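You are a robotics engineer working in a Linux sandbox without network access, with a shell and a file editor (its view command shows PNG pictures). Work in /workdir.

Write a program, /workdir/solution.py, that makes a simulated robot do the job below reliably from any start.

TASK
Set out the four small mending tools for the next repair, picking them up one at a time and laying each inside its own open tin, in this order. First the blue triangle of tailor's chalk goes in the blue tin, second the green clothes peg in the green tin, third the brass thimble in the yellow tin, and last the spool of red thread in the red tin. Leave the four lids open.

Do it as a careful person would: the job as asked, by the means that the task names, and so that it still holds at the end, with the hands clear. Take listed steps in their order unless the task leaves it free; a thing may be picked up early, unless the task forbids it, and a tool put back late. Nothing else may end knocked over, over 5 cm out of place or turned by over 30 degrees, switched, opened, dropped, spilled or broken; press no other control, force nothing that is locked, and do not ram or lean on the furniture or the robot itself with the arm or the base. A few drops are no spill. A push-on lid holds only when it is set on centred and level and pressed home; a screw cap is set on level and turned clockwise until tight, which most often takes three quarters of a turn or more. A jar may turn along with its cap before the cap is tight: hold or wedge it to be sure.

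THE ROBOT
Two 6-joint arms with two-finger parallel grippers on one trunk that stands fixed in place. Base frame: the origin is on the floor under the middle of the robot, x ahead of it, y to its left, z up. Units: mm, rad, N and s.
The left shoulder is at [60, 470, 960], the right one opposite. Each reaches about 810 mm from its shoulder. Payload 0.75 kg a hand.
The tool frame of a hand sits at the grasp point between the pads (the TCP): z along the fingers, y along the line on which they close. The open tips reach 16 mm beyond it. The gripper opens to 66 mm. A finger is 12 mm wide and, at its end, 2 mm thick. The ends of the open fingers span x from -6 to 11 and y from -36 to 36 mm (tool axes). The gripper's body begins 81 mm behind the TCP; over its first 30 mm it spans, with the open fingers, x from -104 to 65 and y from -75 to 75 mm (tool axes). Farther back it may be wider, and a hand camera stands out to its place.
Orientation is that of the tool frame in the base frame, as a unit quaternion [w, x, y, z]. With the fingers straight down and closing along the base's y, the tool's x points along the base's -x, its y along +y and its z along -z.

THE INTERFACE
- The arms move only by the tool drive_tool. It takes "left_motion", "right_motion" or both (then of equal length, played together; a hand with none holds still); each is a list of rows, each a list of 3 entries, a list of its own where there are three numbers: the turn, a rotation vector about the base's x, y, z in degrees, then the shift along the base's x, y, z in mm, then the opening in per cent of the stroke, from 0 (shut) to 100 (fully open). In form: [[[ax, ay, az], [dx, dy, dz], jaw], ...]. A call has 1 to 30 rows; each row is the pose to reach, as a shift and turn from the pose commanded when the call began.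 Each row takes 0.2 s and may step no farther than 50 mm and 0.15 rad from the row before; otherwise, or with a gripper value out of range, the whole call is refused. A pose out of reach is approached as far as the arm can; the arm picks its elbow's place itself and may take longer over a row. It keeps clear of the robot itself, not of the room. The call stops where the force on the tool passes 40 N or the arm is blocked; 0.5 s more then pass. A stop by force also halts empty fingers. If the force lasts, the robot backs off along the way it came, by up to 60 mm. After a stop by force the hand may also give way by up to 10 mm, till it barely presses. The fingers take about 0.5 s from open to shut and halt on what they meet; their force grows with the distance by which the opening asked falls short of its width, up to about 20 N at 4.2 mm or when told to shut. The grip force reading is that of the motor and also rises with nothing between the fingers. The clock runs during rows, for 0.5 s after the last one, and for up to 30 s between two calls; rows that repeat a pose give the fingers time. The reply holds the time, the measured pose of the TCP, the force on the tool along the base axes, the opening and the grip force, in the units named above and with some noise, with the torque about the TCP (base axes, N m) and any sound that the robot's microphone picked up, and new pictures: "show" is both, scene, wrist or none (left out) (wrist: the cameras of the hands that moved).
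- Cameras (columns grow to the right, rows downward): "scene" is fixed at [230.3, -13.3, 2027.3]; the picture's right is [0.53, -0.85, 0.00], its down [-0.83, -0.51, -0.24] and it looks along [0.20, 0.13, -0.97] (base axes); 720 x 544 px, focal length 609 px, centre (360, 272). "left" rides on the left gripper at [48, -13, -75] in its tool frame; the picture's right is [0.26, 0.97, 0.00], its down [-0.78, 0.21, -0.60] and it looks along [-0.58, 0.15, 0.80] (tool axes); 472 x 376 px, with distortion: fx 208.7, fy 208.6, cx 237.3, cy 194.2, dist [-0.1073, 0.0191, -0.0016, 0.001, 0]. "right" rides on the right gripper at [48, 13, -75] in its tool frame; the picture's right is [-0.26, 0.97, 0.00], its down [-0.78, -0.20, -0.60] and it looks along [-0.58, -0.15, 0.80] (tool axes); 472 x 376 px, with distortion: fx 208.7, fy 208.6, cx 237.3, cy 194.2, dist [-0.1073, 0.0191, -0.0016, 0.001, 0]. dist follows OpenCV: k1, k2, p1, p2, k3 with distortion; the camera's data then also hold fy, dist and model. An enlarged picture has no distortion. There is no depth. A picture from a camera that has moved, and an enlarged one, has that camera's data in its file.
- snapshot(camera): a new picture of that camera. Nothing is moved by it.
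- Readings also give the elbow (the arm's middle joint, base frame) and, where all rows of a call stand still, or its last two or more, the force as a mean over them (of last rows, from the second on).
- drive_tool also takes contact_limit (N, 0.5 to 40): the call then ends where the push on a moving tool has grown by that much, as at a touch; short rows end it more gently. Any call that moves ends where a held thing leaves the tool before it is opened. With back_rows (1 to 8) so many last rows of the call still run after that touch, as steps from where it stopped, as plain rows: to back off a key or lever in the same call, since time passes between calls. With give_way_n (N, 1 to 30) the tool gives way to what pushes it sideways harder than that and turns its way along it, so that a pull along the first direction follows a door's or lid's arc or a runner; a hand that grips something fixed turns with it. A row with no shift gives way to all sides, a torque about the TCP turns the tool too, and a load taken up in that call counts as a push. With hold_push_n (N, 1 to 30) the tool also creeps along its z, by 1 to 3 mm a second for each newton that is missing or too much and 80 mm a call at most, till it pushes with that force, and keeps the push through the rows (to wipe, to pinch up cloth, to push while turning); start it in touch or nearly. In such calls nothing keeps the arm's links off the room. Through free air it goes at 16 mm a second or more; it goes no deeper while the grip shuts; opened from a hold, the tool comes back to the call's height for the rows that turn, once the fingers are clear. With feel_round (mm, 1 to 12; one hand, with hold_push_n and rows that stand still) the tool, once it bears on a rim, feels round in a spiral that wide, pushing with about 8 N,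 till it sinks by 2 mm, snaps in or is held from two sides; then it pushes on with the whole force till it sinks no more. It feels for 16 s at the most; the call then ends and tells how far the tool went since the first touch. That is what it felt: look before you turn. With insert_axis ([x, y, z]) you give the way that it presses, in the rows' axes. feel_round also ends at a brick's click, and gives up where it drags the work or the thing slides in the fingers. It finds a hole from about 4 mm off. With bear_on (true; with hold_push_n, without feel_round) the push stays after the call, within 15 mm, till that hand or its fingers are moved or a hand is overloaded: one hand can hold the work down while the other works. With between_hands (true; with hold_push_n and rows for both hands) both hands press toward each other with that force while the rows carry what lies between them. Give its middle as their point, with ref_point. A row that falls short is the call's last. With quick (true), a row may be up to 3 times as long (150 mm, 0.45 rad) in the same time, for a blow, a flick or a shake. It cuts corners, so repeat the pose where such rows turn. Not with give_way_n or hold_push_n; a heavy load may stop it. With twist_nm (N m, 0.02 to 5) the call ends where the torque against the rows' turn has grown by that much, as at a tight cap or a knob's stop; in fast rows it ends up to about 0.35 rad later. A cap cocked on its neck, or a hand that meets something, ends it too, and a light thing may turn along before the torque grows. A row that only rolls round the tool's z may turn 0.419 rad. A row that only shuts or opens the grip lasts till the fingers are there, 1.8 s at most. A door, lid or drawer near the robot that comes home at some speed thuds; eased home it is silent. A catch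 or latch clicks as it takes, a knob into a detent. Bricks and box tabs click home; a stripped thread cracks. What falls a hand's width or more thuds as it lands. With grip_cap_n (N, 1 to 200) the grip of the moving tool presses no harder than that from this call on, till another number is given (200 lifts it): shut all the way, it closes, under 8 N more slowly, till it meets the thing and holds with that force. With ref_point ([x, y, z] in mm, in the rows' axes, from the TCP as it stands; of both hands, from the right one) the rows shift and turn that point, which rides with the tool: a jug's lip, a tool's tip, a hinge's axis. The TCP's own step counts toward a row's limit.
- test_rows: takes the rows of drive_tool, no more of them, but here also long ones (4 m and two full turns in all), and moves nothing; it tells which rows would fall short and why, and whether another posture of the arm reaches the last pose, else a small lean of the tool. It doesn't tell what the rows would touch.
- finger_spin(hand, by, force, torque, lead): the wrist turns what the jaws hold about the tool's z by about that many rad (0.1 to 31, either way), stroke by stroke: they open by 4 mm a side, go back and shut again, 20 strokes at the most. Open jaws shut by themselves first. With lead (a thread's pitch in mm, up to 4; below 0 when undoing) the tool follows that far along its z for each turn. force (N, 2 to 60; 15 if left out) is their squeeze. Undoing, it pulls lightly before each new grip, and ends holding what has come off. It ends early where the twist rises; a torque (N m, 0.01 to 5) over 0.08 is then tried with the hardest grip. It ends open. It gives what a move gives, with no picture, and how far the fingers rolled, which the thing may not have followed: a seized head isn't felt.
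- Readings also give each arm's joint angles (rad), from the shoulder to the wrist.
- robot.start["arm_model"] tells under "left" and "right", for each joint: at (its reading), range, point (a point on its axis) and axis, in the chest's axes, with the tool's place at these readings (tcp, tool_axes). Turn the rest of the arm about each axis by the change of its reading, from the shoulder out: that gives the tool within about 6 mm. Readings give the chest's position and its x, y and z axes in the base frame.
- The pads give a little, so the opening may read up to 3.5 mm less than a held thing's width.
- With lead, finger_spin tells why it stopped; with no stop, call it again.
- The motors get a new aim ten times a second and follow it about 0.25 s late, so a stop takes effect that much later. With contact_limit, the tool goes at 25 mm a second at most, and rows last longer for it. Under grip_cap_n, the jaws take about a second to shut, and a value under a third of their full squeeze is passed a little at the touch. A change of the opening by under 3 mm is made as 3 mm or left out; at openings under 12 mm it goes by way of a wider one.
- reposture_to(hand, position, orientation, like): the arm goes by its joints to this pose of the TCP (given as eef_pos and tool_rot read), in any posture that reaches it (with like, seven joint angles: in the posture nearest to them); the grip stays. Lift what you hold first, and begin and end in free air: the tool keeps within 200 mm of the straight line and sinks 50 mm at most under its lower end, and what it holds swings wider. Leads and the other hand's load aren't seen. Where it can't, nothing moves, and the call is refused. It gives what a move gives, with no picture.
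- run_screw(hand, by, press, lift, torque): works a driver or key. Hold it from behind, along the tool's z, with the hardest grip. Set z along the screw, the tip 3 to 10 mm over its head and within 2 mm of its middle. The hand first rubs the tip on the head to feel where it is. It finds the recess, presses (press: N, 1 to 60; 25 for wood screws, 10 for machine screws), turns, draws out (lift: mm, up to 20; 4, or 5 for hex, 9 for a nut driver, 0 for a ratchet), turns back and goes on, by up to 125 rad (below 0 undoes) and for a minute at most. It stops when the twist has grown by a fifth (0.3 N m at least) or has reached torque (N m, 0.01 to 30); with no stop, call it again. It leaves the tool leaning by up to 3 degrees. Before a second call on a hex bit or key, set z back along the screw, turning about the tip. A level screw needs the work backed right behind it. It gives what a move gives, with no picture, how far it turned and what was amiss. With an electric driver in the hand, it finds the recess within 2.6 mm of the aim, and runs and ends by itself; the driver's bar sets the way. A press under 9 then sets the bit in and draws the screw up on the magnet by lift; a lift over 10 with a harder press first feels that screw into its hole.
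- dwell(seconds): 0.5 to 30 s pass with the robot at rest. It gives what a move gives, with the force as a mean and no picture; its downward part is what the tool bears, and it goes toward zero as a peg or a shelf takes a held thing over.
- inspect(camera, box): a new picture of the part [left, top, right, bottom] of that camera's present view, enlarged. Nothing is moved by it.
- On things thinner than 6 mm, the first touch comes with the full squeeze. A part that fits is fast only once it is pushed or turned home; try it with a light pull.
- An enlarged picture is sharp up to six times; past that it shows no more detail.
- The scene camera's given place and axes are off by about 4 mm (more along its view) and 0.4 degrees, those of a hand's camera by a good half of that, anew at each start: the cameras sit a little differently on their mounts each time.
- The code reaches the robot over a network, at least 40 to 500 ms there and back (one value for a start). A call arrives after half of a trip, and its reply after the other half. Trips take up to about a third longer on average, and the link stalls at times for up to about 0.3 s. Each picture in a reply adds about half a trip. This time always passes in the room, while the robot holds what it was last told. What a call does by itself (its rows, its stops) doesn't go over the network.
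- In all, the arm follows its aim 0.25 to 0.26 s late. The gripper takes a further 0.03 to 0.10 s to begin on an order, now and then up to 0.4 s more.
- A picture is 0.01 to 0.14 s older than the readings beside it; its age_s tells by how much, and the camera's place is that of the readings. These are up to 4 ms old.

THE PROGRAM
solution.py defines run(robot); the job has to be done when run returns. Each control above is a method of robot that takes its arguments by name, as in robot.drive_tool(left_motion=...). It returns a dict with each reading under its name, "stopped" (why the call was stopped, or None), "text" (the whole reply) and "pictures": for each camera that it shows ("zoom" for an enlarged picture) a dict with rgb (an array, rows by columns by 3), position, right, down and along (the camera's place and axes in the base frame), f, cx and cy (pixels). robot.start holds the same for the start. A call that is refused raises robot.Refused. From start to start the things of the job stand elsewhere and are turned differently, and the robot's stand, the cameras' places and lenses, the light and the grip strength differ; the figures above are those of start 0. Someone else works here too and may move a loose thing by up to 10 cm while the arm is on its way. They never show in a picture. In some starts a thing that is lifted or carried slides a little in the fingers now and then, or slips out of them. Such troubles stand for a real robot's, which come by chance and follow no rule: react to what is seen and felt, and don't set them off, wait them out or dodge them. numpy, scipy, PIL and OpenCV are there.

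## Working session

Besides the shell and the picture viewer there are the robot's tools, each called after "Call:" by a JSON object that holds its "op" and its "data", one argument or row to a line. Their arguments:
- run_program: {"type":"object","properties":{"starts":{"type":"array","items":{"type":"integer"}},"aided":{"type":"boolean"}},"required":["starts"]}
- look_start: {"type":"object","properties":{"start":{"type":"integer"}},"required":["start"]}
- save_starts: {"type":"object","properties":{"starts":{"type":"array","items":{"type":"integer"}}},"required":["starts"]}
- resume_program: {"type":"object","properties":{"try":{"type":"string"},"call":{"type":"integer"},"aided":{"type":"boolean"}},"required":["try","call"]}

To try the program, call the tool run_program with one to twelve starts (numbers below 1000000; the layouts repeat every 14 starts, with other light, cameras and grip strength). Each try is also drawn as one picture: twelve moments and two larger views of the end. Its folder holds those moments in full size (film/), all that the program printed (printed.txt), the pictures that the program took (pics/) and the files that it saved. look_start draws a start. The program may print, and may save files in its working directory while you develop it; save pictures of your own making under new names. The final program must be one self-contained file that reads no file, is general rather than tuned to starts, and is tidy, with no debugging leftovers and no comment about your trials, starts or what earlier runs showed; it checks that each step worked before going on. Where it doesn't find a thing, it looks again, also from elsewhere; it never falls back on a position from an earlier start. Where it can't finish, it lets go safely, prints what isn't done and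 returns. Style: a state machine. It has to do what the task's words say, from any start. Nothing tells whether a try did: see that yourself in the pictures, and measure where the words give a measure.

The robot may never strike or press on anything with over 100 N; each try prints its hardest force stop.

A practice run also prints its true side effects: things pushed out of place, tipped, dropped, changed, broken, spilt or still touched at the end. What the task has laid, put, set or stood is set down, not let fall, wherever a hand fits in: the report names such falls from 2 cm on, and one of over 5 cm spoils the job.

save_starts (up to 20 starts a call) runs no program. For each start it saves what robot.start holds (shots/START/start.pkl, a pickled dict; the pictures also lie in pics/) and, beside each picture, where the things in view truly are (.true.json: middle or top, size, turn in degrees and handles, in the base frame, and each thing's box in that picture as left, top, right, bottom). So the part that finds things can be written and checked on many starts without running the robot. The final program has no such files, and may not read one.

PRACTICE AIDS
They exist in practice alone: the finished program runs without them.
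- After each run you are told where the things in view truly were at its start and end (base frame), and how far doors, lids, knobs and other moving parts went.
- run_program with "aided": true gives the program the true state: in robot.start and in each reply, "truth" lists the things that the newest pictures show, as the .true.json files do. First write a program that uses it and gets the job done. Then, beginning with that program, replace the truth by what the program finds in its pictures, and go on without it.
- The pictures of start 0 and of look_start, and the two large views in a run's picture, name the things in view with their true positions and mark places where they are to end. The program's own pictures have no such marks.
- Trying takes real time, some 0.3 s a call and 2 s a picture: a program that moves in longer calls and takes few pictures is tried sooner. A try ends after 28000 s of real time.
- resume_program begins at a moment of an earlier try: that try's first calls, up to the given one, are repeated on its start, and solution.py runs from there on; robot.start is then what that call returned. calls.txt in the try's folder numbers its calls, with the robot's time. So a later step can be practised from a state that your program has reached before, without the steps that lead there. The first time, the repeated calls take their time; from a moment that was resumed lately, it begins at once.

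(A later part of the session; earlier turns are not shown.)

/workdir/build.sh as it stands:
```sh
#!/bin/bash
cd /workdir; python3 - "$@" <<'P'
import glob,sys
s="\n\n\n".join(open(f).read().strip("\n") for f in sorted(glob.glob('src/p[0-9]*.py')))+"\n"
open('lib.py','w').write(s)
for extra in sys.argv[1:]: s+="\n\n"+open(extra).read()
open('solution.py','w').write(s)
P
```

```bash
cd /workdir && ./build.sh && wc -l solution.py src/*
```

```text
  1725 solution.py
   253 src/p1_shapes.py
   269 src/p2_vision.py
   180 src/p3_tools.py
   319 src/p4_plan.py
   221 src/p5_arm.py
   473 src/p6_job.py
  3440 total
```

```bash
cd /workdir && cat src/p6_job.py
```

```text
# --------------------------------------------------------------- the bench

GOOD_TIN = 0.55
WORK_DEPTH = 250.0      # how far before the tins a tool is looked for


class Bench:
    """What is known of the counter's level, the tins and the tools."""

    def __init__(self, robot):
        self.robot = robot
        self.level = None
        self.tins = {}
        self.sightings = {}
        self.misses = {tool: [] for tool in TOOLS}      # where a hand's camera did not confirm a tool
        self.view = None

    def survey(self):
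        """Takes a new picture with the scene camera and finds the tins in it, as far as it shows them."""
        self.view = View(self.robot.snapshot(camera="scene")["pictures"]["scene"])
        unseen = self.missing
        for colour, known in self.tins.items():
            if not self.accept(*refit_tin(self.view, known, self.tins_but(colour))):
                unseen.append(colour)
        self.find_tins(self.view, unseen)
        self.find_tins(self.view, self.missing)     # now that the tins that hide them are known

    @property
    def missing(self):
        return [tool.tin for tool in TOOLS if tool.tin not in self.tins]

    def tins_but(self, colour):
        return [tin for tin in self.tins.values() if tin.colour != colour]

    def accept(self, tin, quality):
        if quality > GOOD_TIN:
            self.tins[tin.colour] = tin
        return quality > GOOD_TIN

    def find_level(self, view):
        """The counter's level, from the size of the tins in a view."""
        level = self.robot.start["chest position"][2]
        for doubt in (40, 10):
            fits = [find_tin(view, tool.tin, level, height_doubt=doubt) for tool in TOOLS]
            levels = [tin.pose[2, 3] for tin, quality in fits if quality > GOOD_TIN]
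            if not levels:
                return None
            level = float(np.median(levels))
        return level

    def find_tins(self, view, colours):
        self.level = self.level or self.find_level(view)
        for colour in colours if self.level else ():
            self.accept(*find_tin(view, colour, self.level, self.tins_but(colour)))

    def zoom(self, place, radius):
        """An enlarged view of the scene camera round a place."""
        size = np.array(self.view.clear.shape[::-1])
        half = radius * self.view.scale(place) * size / size[1]
        middle = np.clip(self.view.project(place), half, size - half)
        box = np.round(np.r_[middle - half, middle + half]).astype(int).tolist()
        return View(self.robot.inspect(camera="scene", box=box)["pictures"]["zoom"])

    def spot(self, view, tool):
        """What may be the tool on the free counter before and beside the tins, the likeliest first."""
        if tool.tin not in self.tins:
            return []
        view.hide(tin_bodies(self.tins.values()), 2)
        tin = self.tins[tool.tin]
        return [seen for seen in spot_tool(view, tool, carry(tin.pose, [(-100, 0, 0)])[0], 600)
                if seen.match > 0.4 and -TIN_HALF[0] < tin.lead(seen.position) < WORK_DEPTH
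                and sum(np.linalg.norm(seen.position - miss) < 30 for miss in self.misses[tool]) < 3]

    def locate(self, tool):
        """The tool on the counter, confirmed in an enlarged view, or None."""
        best = None
        for rough in self.spot(self.view, tool)[:3]:
            view = self.zoom(rough.position, 80)
            view.hide(tin_bodies(self.tins.values()), 4)
            middle = view.project(rough.position + (0, 0, rough.shape.height / 2))
            seen = fit_tool(view, tool, middle, self.level)
            if seen.match > (best.match + 0.05 if best else GOOD_MATCH):
                best = seen
            if seen.match > SURE_MATCH:
                break
        return best

    def shows_stowed(self, tool):
        """Whether the scene camera shows the tool in its tin."""
        tin = self.tins[tool.tin]
        return lies_in(self.zoom(tin.pose[:3, 3], 90), tin, self.tins.values())

    def room(self, but=None, opened=None):
        things = [seen for tool, seen in self.sightings.items() if tool is not but]
        return Room(self.level or self.robot.start["chest position"][2], list(self.tins.values()), things, opened)


# ----------------------------------------------------------------- the job

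ATTEMPTS = 10           # setbacks with one tool before it is given up
DOORSTEP = 100.0        # before its tin, a carried tool is looked at
LEAST_GAP = 5.0         # beside the gripper; a flat tool that leaves less is dragged into the open first


class State(Enum):
    SURVEY = auto()
    SCOUT = auto()
    PEER = auto()
    SEARCH = auto()
    PLAN = auto()
    APPROACH = auto()
    DRAG = auto()
    GRIP = auto()
    LIFT = auto()
    CARRY = auto()
    ALIGN = auto()
    SET_DOWN = auto()
    RELEASE = auto()
    CHECK = auto()
    RECOVER = auto()
    PUT_BACK = auto()
    GIVE_UP = auto()
    CLEAR = auto()
    END = auto()


class Job:
    """The state machine. Each state's method gives the next state or raises a Setback."""

    def __init__(self, robot):
        self.arms = [Arm(robot, side) for side in ("left", "right")]
        self.bench = Bench(robot)
        self.waiting = list(TOOLS)
        self.stowed = []
        self.setbacks = 0
        self.deliveries = 0
        self.scouted = False
        self.seen = self.revised = self.chosen = self.hold = self.source = self.way = None

    @property
    def tool(self):
        return self.waiting[0]

    @property
    def tin(self):
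        return self.bench.tins[self.tool.tin]

    @property
    def load(self):
        return None if self.hold is None else self.hold.points

    def run(self):
        state = State.SURVEY
        while state is not State.END:
            try:
                state = getattr(self, state.name.lower())()
            except Setback as setback:
                print(f"{state.name}: {setback}")
                self.setbacks += 1
                state = State.RECOVER if self.setbacks < ATTEMPTS + 5 else State.GIVE_UP
        for tool in TOOLS:
            if tool not in self.stowed:
                print(f"Not done: the {tool.name} was not seen in the {tool.tin} tin.")

    # Steps that the states share

    def next_tool(self, stowed):
        tool = self.waiting.pop(0)
        if stowed:
            self.stowed.append(tool)
        self.setbacks = 0
        self.revised = self.source = None
        return State.SURVEY if self.waiting else State.CLEAR

    def overhead(self, arm, low):
        """A stance on the high way between a hand's rest and a low stance."""
        share = np.array([0.3, 0.3, 0.7, 0.5, 0.5, 0.5])
        low = arm.limb.unwound(low)
        return eased(arm.limb, self.bench.room(), low + share * (arm.rest - low), STROKE)

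    def park(self, arm):
        """Brings a hand that is above the rims to its rest, out of the scene camera's view."""
        if not arm.resting:
            arm.travel(self.bench.room(), [self.overhead(arm, arm.stance), arm.rest])

    def go_and_see(self, arm, seen):
        """Brings a hand to where its camera shows a tool together with the tins."""
        facing = self.tin.pose[:3, 0]
        lookout = np.r_[seen.position - 45 * facing + (0, 0, 115), np.arctan2(facing[1], facing[0]), 0, 0]
        lookout = eased(arm.limb, self.bench.room(), lookout, STROKE)
        arm.jaw = STROKE
        arm.travel(self.bench.room(), [self.overhead(arm, lookout), lookout] if arm.resting else [lookout])

    def look_round(self, arm):
        """A view from an empty hand, which is corrected by the tins in it."""
        view = arm.look()
        arm.learn_from_tins(view, list(self.bench.tins.values()))
        return view

    def views_along_counter(self):
        """Takes the hands along the counter in turn and gives what their cameras show."""
        for arm in self.arms:
            self.arm, arm.jaw = arm, STROKE
            for inward in (80, 220, 360, 500):
                post = arm.rest + (0, -inward * arm.limb.outward, -50, 0, 0, 0)
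                arm.travel(self.bench.room(), [eased(arm.limb, self.bench.room(), post, STROKE)])
                yield self.look_round(arm)
            self.park(arm)

    def pick_out(self, view, near, like=None):
        """The tool, if a hand's view shows it near a place."""
        view.hide(tin_bodies(self.bench.tins.values()), 4)
        found = spot_tool(view, self.tool, near, 50, like)
        return found[0] if found and found[0].match > GOOD_MATCH else None

    def sight_tool(self):
        """Checks that the tool lies as planned for, and gives it as seen from the corrected hand."""
        known, view = self.seen, self.look_round(self.arm)
        seen = self.pick_out(view, known.position, known)
        if seen is None or seen.match < 0.8:
            other = self.pick_out(view, known.position)
            if other and (seen is None or other.match > seen.match + 0.1):
                seen = other
        if seen is None:
            self.bench.misses[self.tool].append(known.position)
            raise Setback("the tool is not where it was seen")
        pixel = view.project(seen.position + (0, 0, seen.shape.height / 2))
        alike = seen.shape is known.shape and abs(wrap(seen.yaw - known.yaw)) < 12 * DEG
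        if not (alike and self.arm.learn_from_tool(view, seen, known)):
            self.revised = seen
            raise Setback("the tool lies otherwise than it was seen")
        return fit_tool(view, self.tool, pixel, known.position[2], known)

    def sight_stowed(self):
        return lies_in(self.look_round(self.arm), self.tin, self.bench.tins.values())

    def sight_tin(self):
        """Checks that the tool is still held and its tin is in place; tells whether the tool has slid."""
        self.check_hold()
        view = self.arm.look(empty=False)
        slid = self.hold.follow(view, self.arm.pose)
        view.hide([carry(self.arm.pose, self.load)], 8)
        if self.tin.colour not in self.arm.learn_from_tins(view, list(self.bench.tins.values())):
            raise Setback("the tin is not where it was")
        return slid

    def check_hold(self):
        if self.arm.opening < self.seen.shape.width / 2:
            raise Setback("the tool has slipped out")

    def way_up(self, stance):
        shape = self.seen.shape
        return climb(self.arm.limb, self.bench.room(self.tool), stance, self.chosen.opening, self.load,
                     shape.height + 10 - shape.grip_height)

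    def way_out(self):
        """Stances that lead up from wherever the hand is, be it in a tin."""
        arm = self.arm
        within = next((tin for tin in self.bench.tins.values() if tin.holds(arm.stance[:3])), None)
        room = self.bench.room(self.waiting[0] if self.waiting else None, within)
        return climb(arm.limb, room, arm.stance, arm.opening, self.load, 8)[1:]

    def plan_set_down(self):
        limb, room, shape = self.arm.limb, self.bench.room(self.tool, self.tin), self.seen.shape
        numbers, _ = optimise(lambda numbers: set_down_cost(limb, room, shape, self.hold.pose, numbers),
                              self.chosen.set_down, set_down_start(limb, self.tin)[1] / 2)
        self.way = climb(limb, room, set_down_stance(self.tin, shape, self.hold.pose, numbers),
                         shape.span + RELEASE_GAP, self.load)

    # The states

    def survey(self):
        for arm in self.arms:
            self.park(arm)
        self.bench.survey()
        if self.bench.missing and not self.scouted:
            return State.SCOUT
        if self.tool.tin in self.bench.missing:
            return self.next_tool(stowed=False)
        self.bench.sightings = {tool: found[0] for tool in self.waiting
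                                if (found := self.bench.spot(self.bench.view, tool))}
        self.seen, self.revised = self.revised or self.bench.locate(self.tool), None
        if self.seen is not None:
            return State.PLAN
        return State.SEARCH if self.source is None else State.PEER

    def scout(self):
        """Looks with the hand cameras for the tins that the scene camera does not show."""
        for view in self.views_along_counter():
            self.bench.find_tins(view, self.bench.missing)
            if not self.bench.missing:
                break
        self.scouted = True
        return State.SURVEY

    def peer(self):
        """Looks into its tin for a tool that has left the hand and is not seen on the counter."""
        if self.bench.shows_stowed(self.tool):
            return self.next_tool(stowed=True)
        arm, room = self.arm, self.bench.room()
        above = np.r_[self.chosen.set_down[:2], room.level + TIN_HEIGHT + 2 * CARRY_GAP, self.chosen.set_down[3:]]
        above, arm.jaw = eased(arm.limb, room, above, STROKE), STROKE
        arm.travel(room, [self.overhead(arm, above), above])
        if self.sight_stowed():
            return self.next_tool(stowed=True)
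        self.park(arm)
        return State.SEARCH

    def search(self):
        """Looks with the hand cameras for a tool that the scene camera does not show."""
        for view in self.views_along_counter():
            for rough in self.bench.spot(view, self.tool)[:1]:
                self.go_and_see(self.arm, rough)
                self.seen = self.pick_out(self.look_round(self.arm), rough.position)
                if self.seen is not None:
                    return State.PLAN
        self.setbacks += ATTEMPTS // 2
        raise Setback(f"the {self.tool.name} was not found")

    def plan(self):
        rooms = self.bench.room(self.tool), self.bench.room(self.tool, self.tin)
        arm, self.chosen = min(((arm, plan_grasp(arm.limb, self.seen, *rooms)) for arm in self.arms),
                               key=lambda choice: choice[1].cost)
        gap = rooms[0].gaps(arm.limb, hand_pose(self.chosen.stance(self.seen)), self.chosen.opening).min()
        if gap < LEAST_GAP and self.seen.shape.flat and self.setbacks < ATTEMPTS // 2:
            self.chosen = plan_press(arm.limb, self.seen, rooms[0], self.chosen)
        if arm is not self.arm:
            self.park(self.arm)
        self.arm = arm
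        return State.APPROACH

    def approach(self):
        arm, plan = self.arm, self.chosen
        self.go_and_see(arm, self.seen)
        way = self.way_up(plan.stance(self.sight_tool()))
        arm.jaw = plan.opening
        arm.travel(self.bench.room(self.tool), [raised(way[-1], 12)], tolerance=12)
        self.way = self.way_up(plan.stance(self.sight_tool()))
        arm.descend(self.way[:0:-1], 12)
        return State.DRAG if isinstance(plan, Press) else State.GRIP

    def drag(self):
        """Pulls the tool away from the tins under the fingertips; the next survey shows if that will do."""
        arm, stance = self.arm, self.way[0]
        self.setbacks += 1
        arm.centre(stance, 2)
        arm.touch_down(stance)
        goal = arm.stance - np.r_[(DOORSTEP - self.tin.lead(stance[:3])) * self.tin.pose[:3, 0], 0, 0, 0]
        load = carry(inverse(arm.pose) @ self.seen.pose, self.seen.shape.points)
        goal = eased(arm.limb, self.bench.room(self.tool), goal, STROKE, load, (10, 30, 0, 0, 0, 0))
        arm.drive([raised(goal, -6)], 6)
        return State.RECOVER

    def grip(self):
        arm, plan, shape = self.arm, self.chosen, self.seen.shape
        seen = self.sight_tool()
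        for _ in range(3):
            stance = plan.stance(seen)
            arm.centre(stance, 2.5)
            if shape.grip_height:
                arm.descend([stance], 8)
            else:
                arm.touch_down(stance)
                arm.learn_from_touch(seen.position[2])
            seen = self.sight_tool()
            ideal = inverse(hand_pose(plan.stance(seen))) @ seen.pose
            miss = (inverse(arm.pose) @ seen.pose - ideal)[:3, 3]
            if abs(miss[0]) < 2 and abs(miss[1]) < 4:
                break
        arm.set_jaws(0)
        if not -6 < arm.opening - shape.width < 4:
            arm.set_jaws(plan.opening)
            raise Setback("the jaws did not close on the tool as planned")
        self.hold = Hold(arm.look(empty=False), arm.pose, shape, pose_of(miss * (1, 0, 1)) @ ideal)
        self.source, self.deliveries = arm.stance, 0
        return State.LIFT

    def lift(self):
        self.arm.rise(self.way_up(self.arm.stance)[1:])
        self.check_hold()
        return State.CARRY

    def carry(self):
        arm, room = self.arm, self.bench.room(self.tool)
        self.deliveries += 1
        self.plan_set_down()
        doorstep = raised(self.way[-1], 10) - np.r_[DOORSTEP * self.tin.pose[:3, 0], 0, 0, 0]
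        arm.travel(room, [eased(arm.limb, room, doorstep, arm.opening, self.load)], self.load, 10)
        self.sight_tin()
        return State.ALIGN

    def align(self):
        """Brings the tool to just above the rim, anew if it slides in the fingers on the way."""
        arm = self.arm
        for _ in range(4):
            self.plan_set_down()
            top, threshold = self.way[-1], (self.way[-1] + self.way[-2]) / 2
            arm.travel(self.bench.room(self.tool), [raised(top, 10)], self.load, 8)
            if self.sight_tin():
                continue
            arm.centre(top, 3)
            arm.descend([top, threshold], 12)
            if not self.sight_tin():
                arm.centre(threshold, 2)
                return State.SET_DOWN
        raise Setback("the tool keeps sliding in the fingers")

    def set_down(self):
        arm, way = self.arm, self.way
        arm.descend(way[-2:0:-1], 10)
        arm.touch_down(way[0])
        self.check_hold()
        return State.RELEASE

    def release(self):
        self.arm.set_jaws(self.seen.shape.span + RELEASE_GAP)
        self.hold = None
        self.arm.rise(self.way_out())
        return State.CHECK

    def check(self):
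        """Looks for the tool in its tin with the hand camera, and failing that with the scene camera."""
        if not self.sight_stowed():
            self.park(self.arm)
            if not self.bench.shows_stowed(self.tool):
                return State.SURVEY
        return self.next_tool(stowed=True)

    def recover(self):
        """Brings the hand above the rims, with the tool if it still has it."""
        arm = self.arm
        arm.drive([arm.stance])
        if self.hold is not None and arm.opening < self.seen.shape.width / 2:
            self.hold = None
        if not arm.resting:
            arm.rise(self.way_out())
        if self.hold is not None:
            return State.CARRY if self.deliveries < 2 else State.PUT_BACK
        if not self.waiting:
            return State.CLEAR
        return State.SURVEY if self.setbacks < ATTEMPTS else self.next_tool(stowed=False)

    def put_back(self):
        """Sets the tool down where it was taken from, to begin anew."""
        arm, way = self.arm, self.way_up(self.source)
        arm.travel(self.bench.room(self.tool), [raised(way[-1], 10)], self.load, 8)
        if arm.sink(way[:0:-1], 12):
            arm.sink([way[0], raised(way[0], -16)], 3)
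        arm.set_jaws(self.chosen.opening)
        self.hold = None
        return State.RECOVER

    def give_up(self):
        """Sets what is held on whatever lies below it, and draws the hand off."""
        arm = self.arm
        with suppress(Setback):
            if self.hold is not None:
                arm.sink([raised(arm.stance, self.bench.level - arm.stance[2])], 6)
        with suppress(Setback):
            arm.set_jaws(min(arm.opening + RELEASE_GAP + 6, STROKE))
            self.hold = None
            arm.rise(self.way_out())
        return State.END

    def clear(self):
        for arm in self.arms:
            self.park(arm)
        return State.END


def run(robot):
    Job(robot).run()
```

```bash
cd /workdir; cat src/p5_arm.py; cat src/p4_plan.py
```

```text
# -------------------------------------------------------------------- arms

FAST, SLOW = 32.0, 12.0     # mm a row
ROW_TURN = 0.13
ROWS_PER_CALL = 20
JOINT_PLAY = 45.0           # of a vertical command, what the joints' friction may swallow
LEAST_DRAG = 7.0            # N; the upward force that friction feigns in a free descent
FELT = 4.5                  # N; the force beyond that which counts as a touch
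HAND_DOUBT = np.array([8, 8, 8, 3 * DEG, 3 * DEG, 3 * DEG])
MOUNT_SHIFTS = np.mgrid[-6:7, -6:7, -6:7].reshape(3, -1).T.astype(float)


class Setback(Exception):
    """A step did not work out."""


class Arm:
    """Moves a hand by its readings, and learns from its camera where it truly is."""

    def __init__(self, robot, side):
        self.robot, self.side = robot, side
        self.limb = Limb(robot.start, side)
        self.note(robot.start)
        self.jaw = self.opening
        self.rest = np.r_[self.limb.shoulder + (220, 90 * self.limb.outward, 190), 0, 0, 0]
        self.drags = [LEAST_DRAG]
        self.doubt = np.diag(HAND_DOUBT ** 2)
        self.last_look = self.read
        view = View(robot.start["pictures"][side])
        self.camera = inverse(self.read) @ view.pose
        self.mount_votes = -0.002 * (MOUNT_SHIFTS ** 2).sum(axis=1)
        self.check_mount(view)

    def note(self, reply):
        w, x, y, z = reply[f"{self.side}_tool_rot"]
        self.read = pose_of(reply[f"{self.side}_eef_pos"], Rotation.from_quat((x, y, z, w)).as_rotvec())
        self.opening = reply[f"{self.side}_opening"]
        self.upward_force = reply[f"{self.side}_force"][2]

    @property
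    def pose(self):
        return self.limb.corrected(self.read)

    @property
    def stance(self):
        return self.limb.unwound(stance_of(self.pose))

    @property
    def resting(self):
        return np.linalg.norm((self.rest - self.stance)[:3]) < 40

    def play(self, poses, origin):
        """One call through these poses, as changes from an origin; tells whether all were in reach."""
        rows = [[np.degrees(turn_between(origin, pose)).tolist(), (pose - origin)[:3, 3].tolist(),
                 float(np.clip(100 * self.jaw / STROKE, 0, 100))] for pose in poses]
        try:
            reply = self.robot.drive_tool(**{f"{self.side}_motion": rows})
        except self.robot.Refused as refusal:
            raise Setback(f"a move was refused: {refusal}") from refusal
        self.note(reply)
        if reply["stopped"]:
            raise Setback(reply["stopped"])
        return "out of reach" not in reply["text"]

    def set_jaws(self, opening):
        self.jaw = opening
        self.play([self.read] * 3, self.read)

    def drive(self, stances, pace=SLOW):
        """Commands the way from where the hand is through these stances."""
        way, steps = [self.stance] + [self.limb.unwound(stance) for stance in stances], []
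        for first, last in zip(way, way[1:]):
            turn = abs(last[3] - first[3]) + np.linalg.norm((last - first)[4:])
            count = int(max(np.linalg.norm((last - first)[:3]) / pace, turn / ROW_TURN)) + 1
            steps.extend(np.linspace(first, last, count + 1)[1:])
        poses = np.concatenate([[self.read], self.limb.corrected(hand_pose(steps), -1)])
        for first in range(0, len(steps), ROWS_PER_CALL):
            if not self.play(poses[first + 1:first + 1 + ROWS_PER_CALL], poses[first]):
                if np.linalg.norm((way[-1] - self.stance)[:3]) > 25:
                    raise Setback("the way leads out of the arm's reach")
                return

    def go(self, stances, pace=SLOW, tolerance=4.0):
        """Drives, then adds what is missing till the hand is at the last stance."""
        goal = self.limb.unwound(stances[-1])
        self.drive(stances, pace)
        for _ in range(5):
            miss = goal - self.stance
            if max(np.linalg.norm(miss[:3]), np.abs(miss[3:]).max() / DEG * 1.5) < tolerance:
                return
            self.drive([goal])
        if np.linalg.norm((goal - self.stance)[:3]) > tolerance + 10:
            raise Setback("the hand falls short of its place")

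    def travel(self, room, goals, load=None, tolerance=20.0):
        """Goes above the rims from goal to goal."""
        way = [self.stance]
        for goal in goals:
            way += route(self.limb, room, way[-1], goal, max(self.jaw, self.opening), load)
        self.go(way[1:], FAST, tolerance)

    def centre(self, goal, tolerance):
        """Brings the grip point over a place, at the height and turn that the hand has."""
        for attempt in range(8):
            stance = self.stance
            miss = goal[:2] - stance[:2]
            if np.linalg.norm(miss) < tolerance:
                return
            stance[:2] += miss * (1.3 if attempt else 1)
            self.drive([stance])

    def sink(self, stances, step):
        """Goes down through stances in steps; tells whether it came to the last one unhindered."""
        way = np.array([self.stance] + [self.limb.unwound(stance) for stance in stances])
        way = way[np.r_[True, way[1:, 2] < way[0, 2]]][::-1]
        allowance, progress = np.ptp(way[:, 2]) + JOINT_PLAY, 1.0
        while (height := self.stance[2]) > way[0, 2] + 1:
            goal = np.array([np.interp(height - step, way[:, 2], column) for column in way.T])
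            goal[2] = min(goal[2], height - 2)
            if progress < 0.3:      # it may be touching, and must not drag what it touches
                goal = raised(self.stance, goal[2] - height)
            self.drive([goal])
            allowance -= height - goal[2]
            progress = (height - self.stance[2]) / (height - goal[2])
            if progress > 0.75:
                self.drags.append(self.upward_force)
            elif allowance < 0 or self.upward_force > max(np.percentile(self.drags[-15:], 80), LEAST_DRAG) + FELT:
                self.drive([raised(self.stance, 6)])
                return False
        return True

    def descend(self, stances, step):
        if not self.sink(stances, step):
            raise Setback("the hand met something on its way down")

    def touch_down(self, stance):
        """Goes down till the hand rests on something near the height of a stance."""
        self.sink([raised(stance, 6)], 8)
        if self.stance[2] > stance[2] + 12 or self.sink([stance, raised(stance, -25)], 2.5):
            raise Setback("nothing was felt at the expected height")

    def rise(self, stances):
        """Goes up through stances, with the joints' play taken up on the way to the first."""
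        self.go(stances[:1])
        if len(stances) > 1:
            self.go(stances[1:], tolerance=6)

    def check_mount(self, view):
        """Finds how the camera sits on the hand from the outline of the fingers."""
        brightness = np.log(cv2.GaussianBlur(view.rgb.mean(axis=2), (0, 0), 0.8) + 12)
        hand = view.pose @ inverse(self.camera)
        points, tangents = finger_edges(self.opening)
        across = 1.5 * view.normals(carry(hand, points), tangents @ hand[:3, :3].T)
        pixels = view.project(carry(hand, points - MOUNT_SHIFTS[:, None]))
        steps = np.abs(sample(brightness, pixels + across) - sample(brightness, pixels - across))
        self.mount_votes = self.mount_votes + np.tanh(steps / 0.3).mean(axis=1)

    def aim(self, view):
        """Gives a view of this hand's camera the pose that is now thought true."""
        weights = np.exp((self.mount_votes - self.mount_votes.max()) / 0.03)
        view.pose = self.pose @ pose_of(weights @ MOUNT_SHIFTS / weights.sum()) @ self.camera

    def look(self, empty=True):
        view = View(self.robot.snapshot(camera=self.side)["pictures"][self.side])
        self.read = view.pose @ inverse(self.camera)
        if empty:
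            self.check_mount(view)
        self.aim(view)
        view.hide([carry(self.pose, body) for body in finger_bodies(self.opening)], 2)
        travel = np.linalg.norm((self.read - self.last_look)[:3, 3])
        turn = np.linalg.norm(turn_between(self.last_look, self.read))
        drift = np.minimum(0.06 + travel / 400 + turn / 4, 0.8)
        self.doubt = self.doubt + np.diag((drift * HAND_DOUBT) ** 2)
        self.last_look = self.read
        return view

    def weigh(self, slopes, miss, noise):
        """Corrects the hand's error by a miss that grows with it at these slopes."""
        spread = slopes @ self.doubt @ slopes.T + noise ** 2 * np.eye(len(miss))
        gain = self.doubt @ slopes.T @ np.linalg.inv(spread)
        self.limb.error = self.limb.error + gain @ miss
        self.doubt = self.doubt - gain @ slopes @ self.doubt

    def error_slopes(self, point):
        """How a point that rides with the hand moves with the hand's error."""
        return np.hstack([np.eye(3), np.cross(np.eye(3), point - self.stance[:3]).T])

    def learn_from_tins(self, view, tins):
        """Corrects the hand by the tins in view; gives the colours of those that fit."""
        if not tins:
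            return []
        for _ in range(2):
            fit = align_tins(view, tins, self.stance[:3], self.doubt, 20)
            fitting = [tin for tin in tins if fit.count[tin.colour] >= 20 and fit.found[tin.colour] > 0.45]
            if not fitting:
                return []
            if all(tin in fitting or fit.count[tin.colour] < 20 for tin in tins):
                break
            tins = fitting
        self.limb.error = self.limb.error - fit.shift
        self.doubt = fit.covariance
        self.aim(view)
        return [tin.colour for tin in fitting]

    def learn_from_tool(self, view, seen, known):
        """Corrects the hand by a tool whose place is known; tells whether the two places agree."""
        middle = seen.position + (0, 0, seen.shape.height / 2)
        ray = middle - view.eye
        slopes = np.c_[np.eye(2), -ray[:2] / ray[2]] @ self.error_slopes(middle)
        miss = (known.position - seen.position)[:2]
        if miss @ np.linalg.solve(slopes @ self.doubt @ slopes.T + 9 * np.eye(2), miss) > 12:
            return False
        self.weigh(slopes, miss, 2.5)
        self.aim(view)
        return True

    def learn_from_touch(self, level):
        tips = carry(self.pose, finger_points(self.opening, FINGER_CUTS[:1, 0]).reshape(-1, 3))
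        tip = tips[tips[:, 2].argmin()]
        self.doubt[2, 2] += 9
        self.weigh(self.error_slopes(tip)[2:], np.array([level - tip[2]]), 0.3)
# ---------------------------------------------------------------- planning
# A stance is six numbers: the place of the grip point, the yaw of the hand, and
# its lean as a rotation vector about x and y.

FINGERS_DOWN = pose_of(turn=(0, np.pi, 0)) @ pose_of(-GRIP_POINT)
RELEASE_GAP = 9.0       # by which the jaws open to let go
APPROACH_GAP = 22.0     # by which they are wider than what they come down round
CARRY_GAP = 16.0        # between a carried tool and the tins' rims


def hand_pose(stance):
    """The pose of the tool frame at a stance, or at many."""
    stance = np.asarray(stance, float)
    zero = np.zeros(stance.shape[:-1])
    return (pose_of(stance[..., :3], np.stack([stance[..., 4], stance[..., 5], zero], axis=-1))
            @ pose_of(turn=np.stack([zero, zero, stance[..., 3]], axis=-1)) @ FINGERS_DOWN)


def stance_of(pose):
    pose = pose @ inverse(FINGERS_DOWN)
    up = pose[:3, 2]
    lean = unit(np.cross((0, 0, 1), up)) * np.arccos(np.clip(up[2], -1, 1))
    upright = pose_of(turn=-lean) @ pose
    return np.r_[pose[:3, 3], np.arctan2(upright[1, 0], upright[0, 0]), lean[:2]]


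def raised(stance, height):
    return stance + np.array([0, 0, height, 0, 0, 0])


def body_spheres(camera_y):
    """The gripper behind its fingers as spheres (x, y, z, radius): rail, camera, bracket, wrist."""
    rail = [(x, y, -76, 4) for x in (-16, 16) for y in np.linspace(-71, 71, 11)]
    rail += [(x, y, -93, 4) for x in (-16, 16) for y in (-71, 71)] + [(x, 0, -93, 5) for x in (-30, 30)]
    bracket = [(x, y, z, 6) for y in (-18, 0, 18) for x, z in ((-102, -101), (-110, -115), (-84, -110), (-75, -131))]
    wrist = [(0, 0, z, 36) for z in (-125, -160, -200)]
    return np.array(rail + bracket + wrist + [(54, camera_y * 1.15, -81, 13), (34, camera_y / 2, -86, 6)], float)


class Limb:
    """What an arm can reach, and by how much its hand is off from where it is read."""

    def __init__(self, start, side):
        model = start["arm_model"][side]
        points = np.array(model["point"], float) + start["chest position"]
        self.shoulder, elbow, wrist = points[1], points[3], points[5]
        self.upper = np.linalg.norm(elbow - self.shoulder)
        self.fore = np.linalg.norm(wrist - elbow)
        self.hand = np.linalg.norm(np.subtract(model["tcp"], model["point"][5]))
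        self.twist_limit = np.abs(model["range"][6]).min()
        self.outward = np.sign(self.shoulder[1])
        self.spheres = body_spheres(-13 * self.outward)
        self.error = np.zeros(6)

    def corrected(self, pose, sign=1):
        """The true pose for one that is read; with sign -1 the other way round."""
        grip = carry(pose, [GRIP_POINT])[..., 0, :]
        return pose_of(grip + sign * self.error[:3], sign * self.error[3:]) @ pose_of(-grip) @ pose

    def posture(self, pose):
        """For a pose as it is read: the wrist's distance and bearing, its bend and its twist."""
        finger, jaw = pose[..., :3, 2], pose[..., :3, 1]
        wrist = pose[..., :3, 3] - self.hand * finger - self.shoulder
        distance = np.linalg.norm(wrist, axis=-1)
        bearing = np.arctan2(wrist[..., 1], wrist[..., 0])
        cosine = (distance ** 2 + self.fore ** 2 - self.upper ** 2) / (2 * distance * self.fore)
        rise = np.arcsin(wrist[..., 2] / distance) - np.arccos(np.clip(cosine, -1, 1))
        forearm = np.stack([np.cos(rise) * np.cos(bearing), np.cos(rise) * np.sin(bearing), np.sin(rise)], -1)
        hinge = np.cross(forearm, finger)
        twist = np.arctan2(-(np.cross(hinge, jaw) * finger).sum(-1), (hinge * jaw).sum(-1))
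        return distance, bearing, np.arccos(np.clip((forearm * finger).sum(-1), -1, 1)), twist

    def unwound(self, stance):
        """The stance with the yaw that the wrist has to take to it, so that ways keep off its stop."""
        _, bearing, _, twist = self.posture(self.corrected(hand_pose(stance), -1))
        stance = np.array(stance, float)
        stance[3] = bearing + twist + wrap(stance[3] - bearing - twist)
        return stance

    def strain(self, pose):
        """A cost that grows as a true pose nears the arm's limits."""
        distance, _, bend, twist = self.posture(self.corrected(pose, -1))
        bend_limit = np.where(np.abs(twist) > 2, 1.75, 2.05)
        return (over(distance, self.upper + self.fore - 26, 4) + over(np.abs(twist), self.twist_limit - 0.3, 0.05)
                + over(bend, bend_limit, 0.04))


def over(value, limit, scale):
    return (np.maximum(value - limit, 0) / scale) ** 2


class Room:
    """What the hand has to keep clear of. Its fingers may enter the tin named as open."""

    def __init__(self, level, tins, things=(), opened=None):
        self.level, self.opened = level, opened
        self.boxes = [(tin.pose @ LID, (0, -LID_HALF_WIDTH, -10), (25, LID_HALF_WIDTH, LID_LENGTH + CLASP_LENGTH / 2))
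                      for tin in tins]
        self.boxes += [(tin.pose, (*-TIN_HALF, -100), (*TIN_HALF, TIN_HEIGHT)) for tin in tins if tin is not opened]
        self.boxes += [(thing.pose, thing.shape.points.min(axis=0) - (0, 0, 100), thing.shape.points.max(axis=0))
                       for thing in things]

    def distances(self, points, entering):
        """Of points in the base frame from the nearest obstacle; the first so many may enter."""
        flat = points.reshape(-1, 3).astype(np.float32)
        low, high = flat.min(axis=0) - 40, flat.max(axis=0) + 40
        nearest = np.full(len(flat), 80, np.float32)
        for pose, first, last in self.boxes:
            middle, half = np.add(first, last) / 2, np.subtract(last, first) / 2
            centre, extent = carry(pose, [middle])[0], np.abs(pose[:3, :3]) @ half
            if (centre + extent > low).all() and (centre - extent < high).all():
                x, y, z = (np.abs(pose[:3, :3].T.astype(np.float32) @ (flat - centre.astype(np.float32)).T)
                           - half.astype(np.float32)[:, None])
                nearest = np.minimum(nearest, outside(outside(x, y), z))
        nearest = nearest.reshape(points.shape[:-1])
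        height = points[..., 2] - self.level
        nearest[..., entering:] = np.minimum(nearest[..., entering:], height[..., entering:] - 10)
        if self.opened is not None:
            wall = beyond_wall((points - self.opened.pose[:3, 3]) @ self.opened.pose[:3, :3])
            wall[..., :entering] = -wall[..., :entering] - TIN_WALL
            nearest = np.minimum(nearest, outside(wall, height - TIN_HEIGHT))
        return nearest

    def gaps(self, limb, pose, opening, load=None):
        """The least gaps of the two fingers, of the rest of the gripper and of its load (tool frame)."""
        fingers = finger_hull(round(opening))
        parts = [carry(pose, fingers[0]), carry(pose, fingers[1])]
        if load is not None:
            parts.append(carry(pose, load))
        parts.append(carry(pose, limb.spheres[:, :3]))
        starts = np.cumsum([0] + [part.shape[-2] for part in parts[:-1]])
        distances = self.distances(np.concatenate(parts, axis=-2), starts[-1])
        distances[..., starts[-1]:] -= limb.spheres[:, 3]
        return np.minimum.reduceat(distances, starts, axis=-1)

    def cost(self, limb, pose, opening, load=None):
        gaps = self.gaps(limb, pose, opening, load)
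        return 50 * np.exp(np.minimum(-gaps / 4, 12)).sum(axis=-1) + limb.strain(pose)


@lru_cache(maxsize=None)
def finger_hull(opening):
    """Points on the outer edges of both fingers, with the inner corners of their thick part."""
    levels = np.r_[16.5, 8, 0, np.arange(-8, -60, -6), -66]
    points = finger_points(opening, levels).reshape(2, 4, len(levels), 3)
    return np.concatenate([points[:, 1], points[:, 3], points[:, 0, 5:11:2], points[:, 2, 5:11:2]], axis=1)


def optimise(cost, start, spread, rounds=30, count=90):
    """The numbers near start with the least cost, by sampling, and that cost."""
    random = np.random.default_rng(0)
    start, spread = np.asarray(start, float), np.asarray(spread, float)
    best = mean = np.zeros(len(start))
    covariance = np.eye(len(start))
    for _ in range(rounds):
        guesses = np.vstack([best, random.multivariate_normal(mean, covariance, count)])
        costs = cost(start + guesses * spread)
        elite = guesses[np.argsort(costs)[:count // 6]]
        covariance = 0.6 * covariance + 0.4 * (elite - mean).T @ (elite - mean) / len(elite)
        best, mean = elite[0], elite.mean(axis=0)
    return start + best * spread, costs.min()


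def grasp_stance(seen, grasp, opening):
    """The stance, or stances, for a grasp: heading of the jaws, pitch, roll and offset along the tool."""
    heading, pitch, roll, offset = np.moveaxis(np.asarray(grasp, float), -1, 0)
    across = np.stack([np.cos(heading), np.sin(heading)], axis=-1)
    reach = across @ seen.shape.points[:, :2].T
    middle = across * (reach.max(axis=-1) + reach.min(axis=-1))[..., None] / 2
    height = np.maximum(seen.shape.grip_height, 5 * np.abs(np.sin(pitch)) + (opening / 2 + 3) * np.abs(np.sin(roll)))
    place = np.stack([middle[..., 0] + offset, middle[..., 1], height], axis=-1)
    jaw = heading + seen.yaw
    angles = np.stack([jaw - np.pi / 2, pitch * np.cos(jaw) - roll * np.sin(jaw),
                       pitch * np.sin(jaw) + roll * np.cos(jaw)], axis=-1)
    return np.concatenate([place @ seen.pose[:3, :3].T + seen.position, angles], axis=-1)


def lowest(pose, opening, load):
    """The height of what is lowest, be it the load or a fingertip."""
    tips = carry(pose, finger_points(opening, FINGER_CUTS[:1, 0]).reshape(-1, 3))[..., 2].min(axis=-1)
    return tips if load is None else np.minimum(tips, carry(pose, load)[..., 2].min(axis=-1))


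def set_down_stance(tin, shape, held, numbers):
    """The stance for x, y, drop, yaw and lean, where a load with no drop just meets the tin's floor."""
    stance = np.array(numbers, float)
    drop = np.maximum(stance[..., 2], 0)
    stance[..., 2] = 0
    stance[..., 2] = (tin.pose[2, 3] + TIN_FLOOR + drop
                      - lowest(hand_pose(stance), shape.width, carry(held, shape.points)))
    return stance


def set_down_cost(limb, room, shape, held, numbers):
    """How poor a way to set down this is; held is the tool's pose in the tool frame."""
    tin, load = room.opened, carry(held, shape.points)
    stance = set_down_stance(tin, shape, held, numbers)
    pose, opening = hand_pose(stance), shape.span + RELEASE_GAP
    resting = pose @ held
    middle = carry(resting, [shape.points.mean(axis=0)])[..., 0, :] - tin.pose[:3, 3]
    fall = middle[..., 2] - shape.points[:, 2].mean() - TIN_FLOOR
    tilt = np.arccos(np.clip(resting[..., 2, 2], -1, 1))
    return (room.cost(limb, pose, opening, load) + 0.3 * limb.strain(hand_pose(raised(stance, 25)))
            + fall + over(fall, 12, 2) + over(tilt, 0, 10 * DEG) + over(tilt, shape.steady_tilt, 3 * DEG)
            + over(-numbers[..., 2], 0, 5) + over(np.linalg.norm(middle[..., :2], axis=-1), 0, 10))


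def set_down_start(limb, tin):
    """A first guess for setting down, with the long bracket away from the lid, and its spread."""
    away = -tin.pose[:3, 0]
    yaw = np.arctan2(away[1], away[0]) + limb.outward * 8 * DEG
    return (np.r_[tin.pose[:2, 3], 0, yaw, np.cross((0, 0, 1), away)[:2] * 15 * DEG],
            np.array([8, 8, 5, 10 * DEG, 8 * DEG, 8 * DEG]))


@dataclass
class Plan:
    grasp: np.ndarray
    opening: float
    set_down: np.ndarray
    cost: float

    def stance(self, seen):
        return grasp_stance(seen, self.grasp, self.opening)


def plan_grasp(limb, seen, round_tool, round_tin):
    """The grasp that is best both where the tool lies and for setting it down in its tin."""
    shape = seen.shape
    headings = shape.headings or tuple(np.arange(4) * np.pi / 2)
    start, spread = set_down_start(limb, round_tin.opened)
    freedom = [0 if shape.headings else 25 * DEG, 10 * DEG, 3 * DEG, np.ptp(shape.grip_range) / 2]

    def taking(grasps, opening):
        stance = grasp_stance(seen, grasps, opening)
        pitch, roll, offset = np.abs(grasps[:, 1]), np.abs(grasps[:, 2]), grasps[:, 3]
        upper_tip = (opening + shape.width) / 2 * np.sin(roll)
        return stance, (round_tool.cost(limb, hand_pose(stance), opening)
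                        + limb.strain(hand_pose(raised(stance, shape.height + 15 - shape.grip_height)))
                        + over(pitch, 15 * DEG, 8 * DEG) + over(pitch, 33 * DEG, DEG)
                        + 12 * roll / DEG / shape.height + over(upper_tip, 0.35 * shape.height, 0.5)
                        + over(np.abs(offset - np.mean(shape.grip_range)), np.ptp(shape.grip_range) / 2, 0.5))

    def both(numbers, opening):
        stance, cost = taking(numbers[:, :4], opening)
        held = inverse(hand_pose(stance)) @ seen.pose
        return cost + set_down_cost(limb, round_tin, shape, held, numbers[:, 4:])

    choices = []
    for heading in headings:
        for gap, toll in ((APPROACH_GAP, 0), (APPROACH_GAP / 2, 6)):
            opening = min(shape.span + gap, STROKE)
            grasp, cost = optimise(lambda grasps: taking(grasps, opening)[1] + over(-grasps[:, 1], -15 * DEG, 6 * DEG),
                                   [heading, 15 * DEG, 0, np.mean(shape.grip_range)], freedom, 10, 42)
            choices.append((cost + toll, toll, opening, grasp))
    plans = []
    for _, toll, opening, grasp in sorted(choices, key=lambda choice: choice[0])[:3]:
        numbers, cost = optimise(lambda numbers: both(numbers, opening), np.r_[grasp, start],
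                                 np.r_[freedom, spread], 45)
        plans.append(Plan(numbers[:4], opening, numbers[4:], cost + toll))
    return min(plans, key=lambda plan: plan.cost)


class Press(Plan):
    """Puts the shut fingertips on top of a tool."""

    def stance(self, seen):
        return raised(super().stance(seen), seen.shape.height)


def plan_press(limb, seen, room, plan):
    """The press that keeps best clear of the room, in place of a plan that does not."""
    def cost(grasps):
        pose = hand_pose(Press(grasps, 0, plan.set_down, 0).stance(seen))
        return (room.cost(limb, pose, 0) + limb.strain(pose_of((0, 0, 25)) @ pose)
                + (grasps[:, 1:3] ** 2).sum(axis=1) / (10 * DEG) ** 2)

    fits = [optimise(cost, [heading, 0, 0, 0], [25 * DEG, 15 * DEG, 8 * DEG, 0], 14, 42)
            for heading in np.arange(4) * np.pi / 2]
    grasp, least = min(fits, key=lambda fit: fit[1])
    return Press(grasp, 0, plan.set_down, least)


def eased(limb, room, stance, opening, load=None, leeway=(20, 20, 10, 10 * DEG, 8 * DEG, 8 * DEG)):
    """A stance near this one that keeps clear of the room and of the arm's limits."""
    def cost(guesses):
        departure = (guesses - stance) / np.maximum(leeway, 1e-6)
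        return room.cost(limb, hand_pose(guesses), opening, load) + (departure ** 2).sum(axis=-1) / 2

    return optimise(cost, stance, leeway, 14, 48)[0]


def climb(limb, room, stance, opening, load, straight=0.0):
    """Stances that lead up from this one till all is above the rims; the first stretch is straight."""
    stances = [stance, raised(stance, straight)] if straight else [stance]
    top = room.level + TIN_HEIGHT + CARRY_GAP
    while (missing := top - lowest(hand_pose(stances[-1]), opening, load)) > 1:
        above = raised(stances[-1], max(missing / np.ceil(missing / 16), 4))
        stances.append(eased(limb, room, above, opening, load, (3, 3, 0, 4 * DEG, 2.5 * DEG, 2.5 * DEG)))
    return stances


def route(limb, room, start, goal, opening, load=None):
    """Stances that lead from one to another above the rims: straight, or by way of a third."""
    start, goal = limb.unwound(start), limb.unwound(goal)
    share = np.linspace(0, 1, 8)[1:, None]
    scales = np.array([25, 25, 15, 25 * DEG, 10 * DEG, 10 * DEG])
    middle = (start + goal) / 2

    def cost(vias):
        vias = vias[:, None]
        way = np.concatenate([start + share * (vias - start), goal + share[:-1] * (vias - goal)], axis=1)
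        return (room.cost(limb, hand_pose(way), opening, load).max(axis=1)
                + (((vias[:, 0] - middle) / scales) ** 2).sum(axis=-1))

    ends = room.cost(limb, hand_pose([start, goal]), opening, load).max()
    if cost(middle[None])[0] < ends + 2:
        return [goal]
    return [optimise(cost, middle, scales, 14, 42)[0], goal]
```

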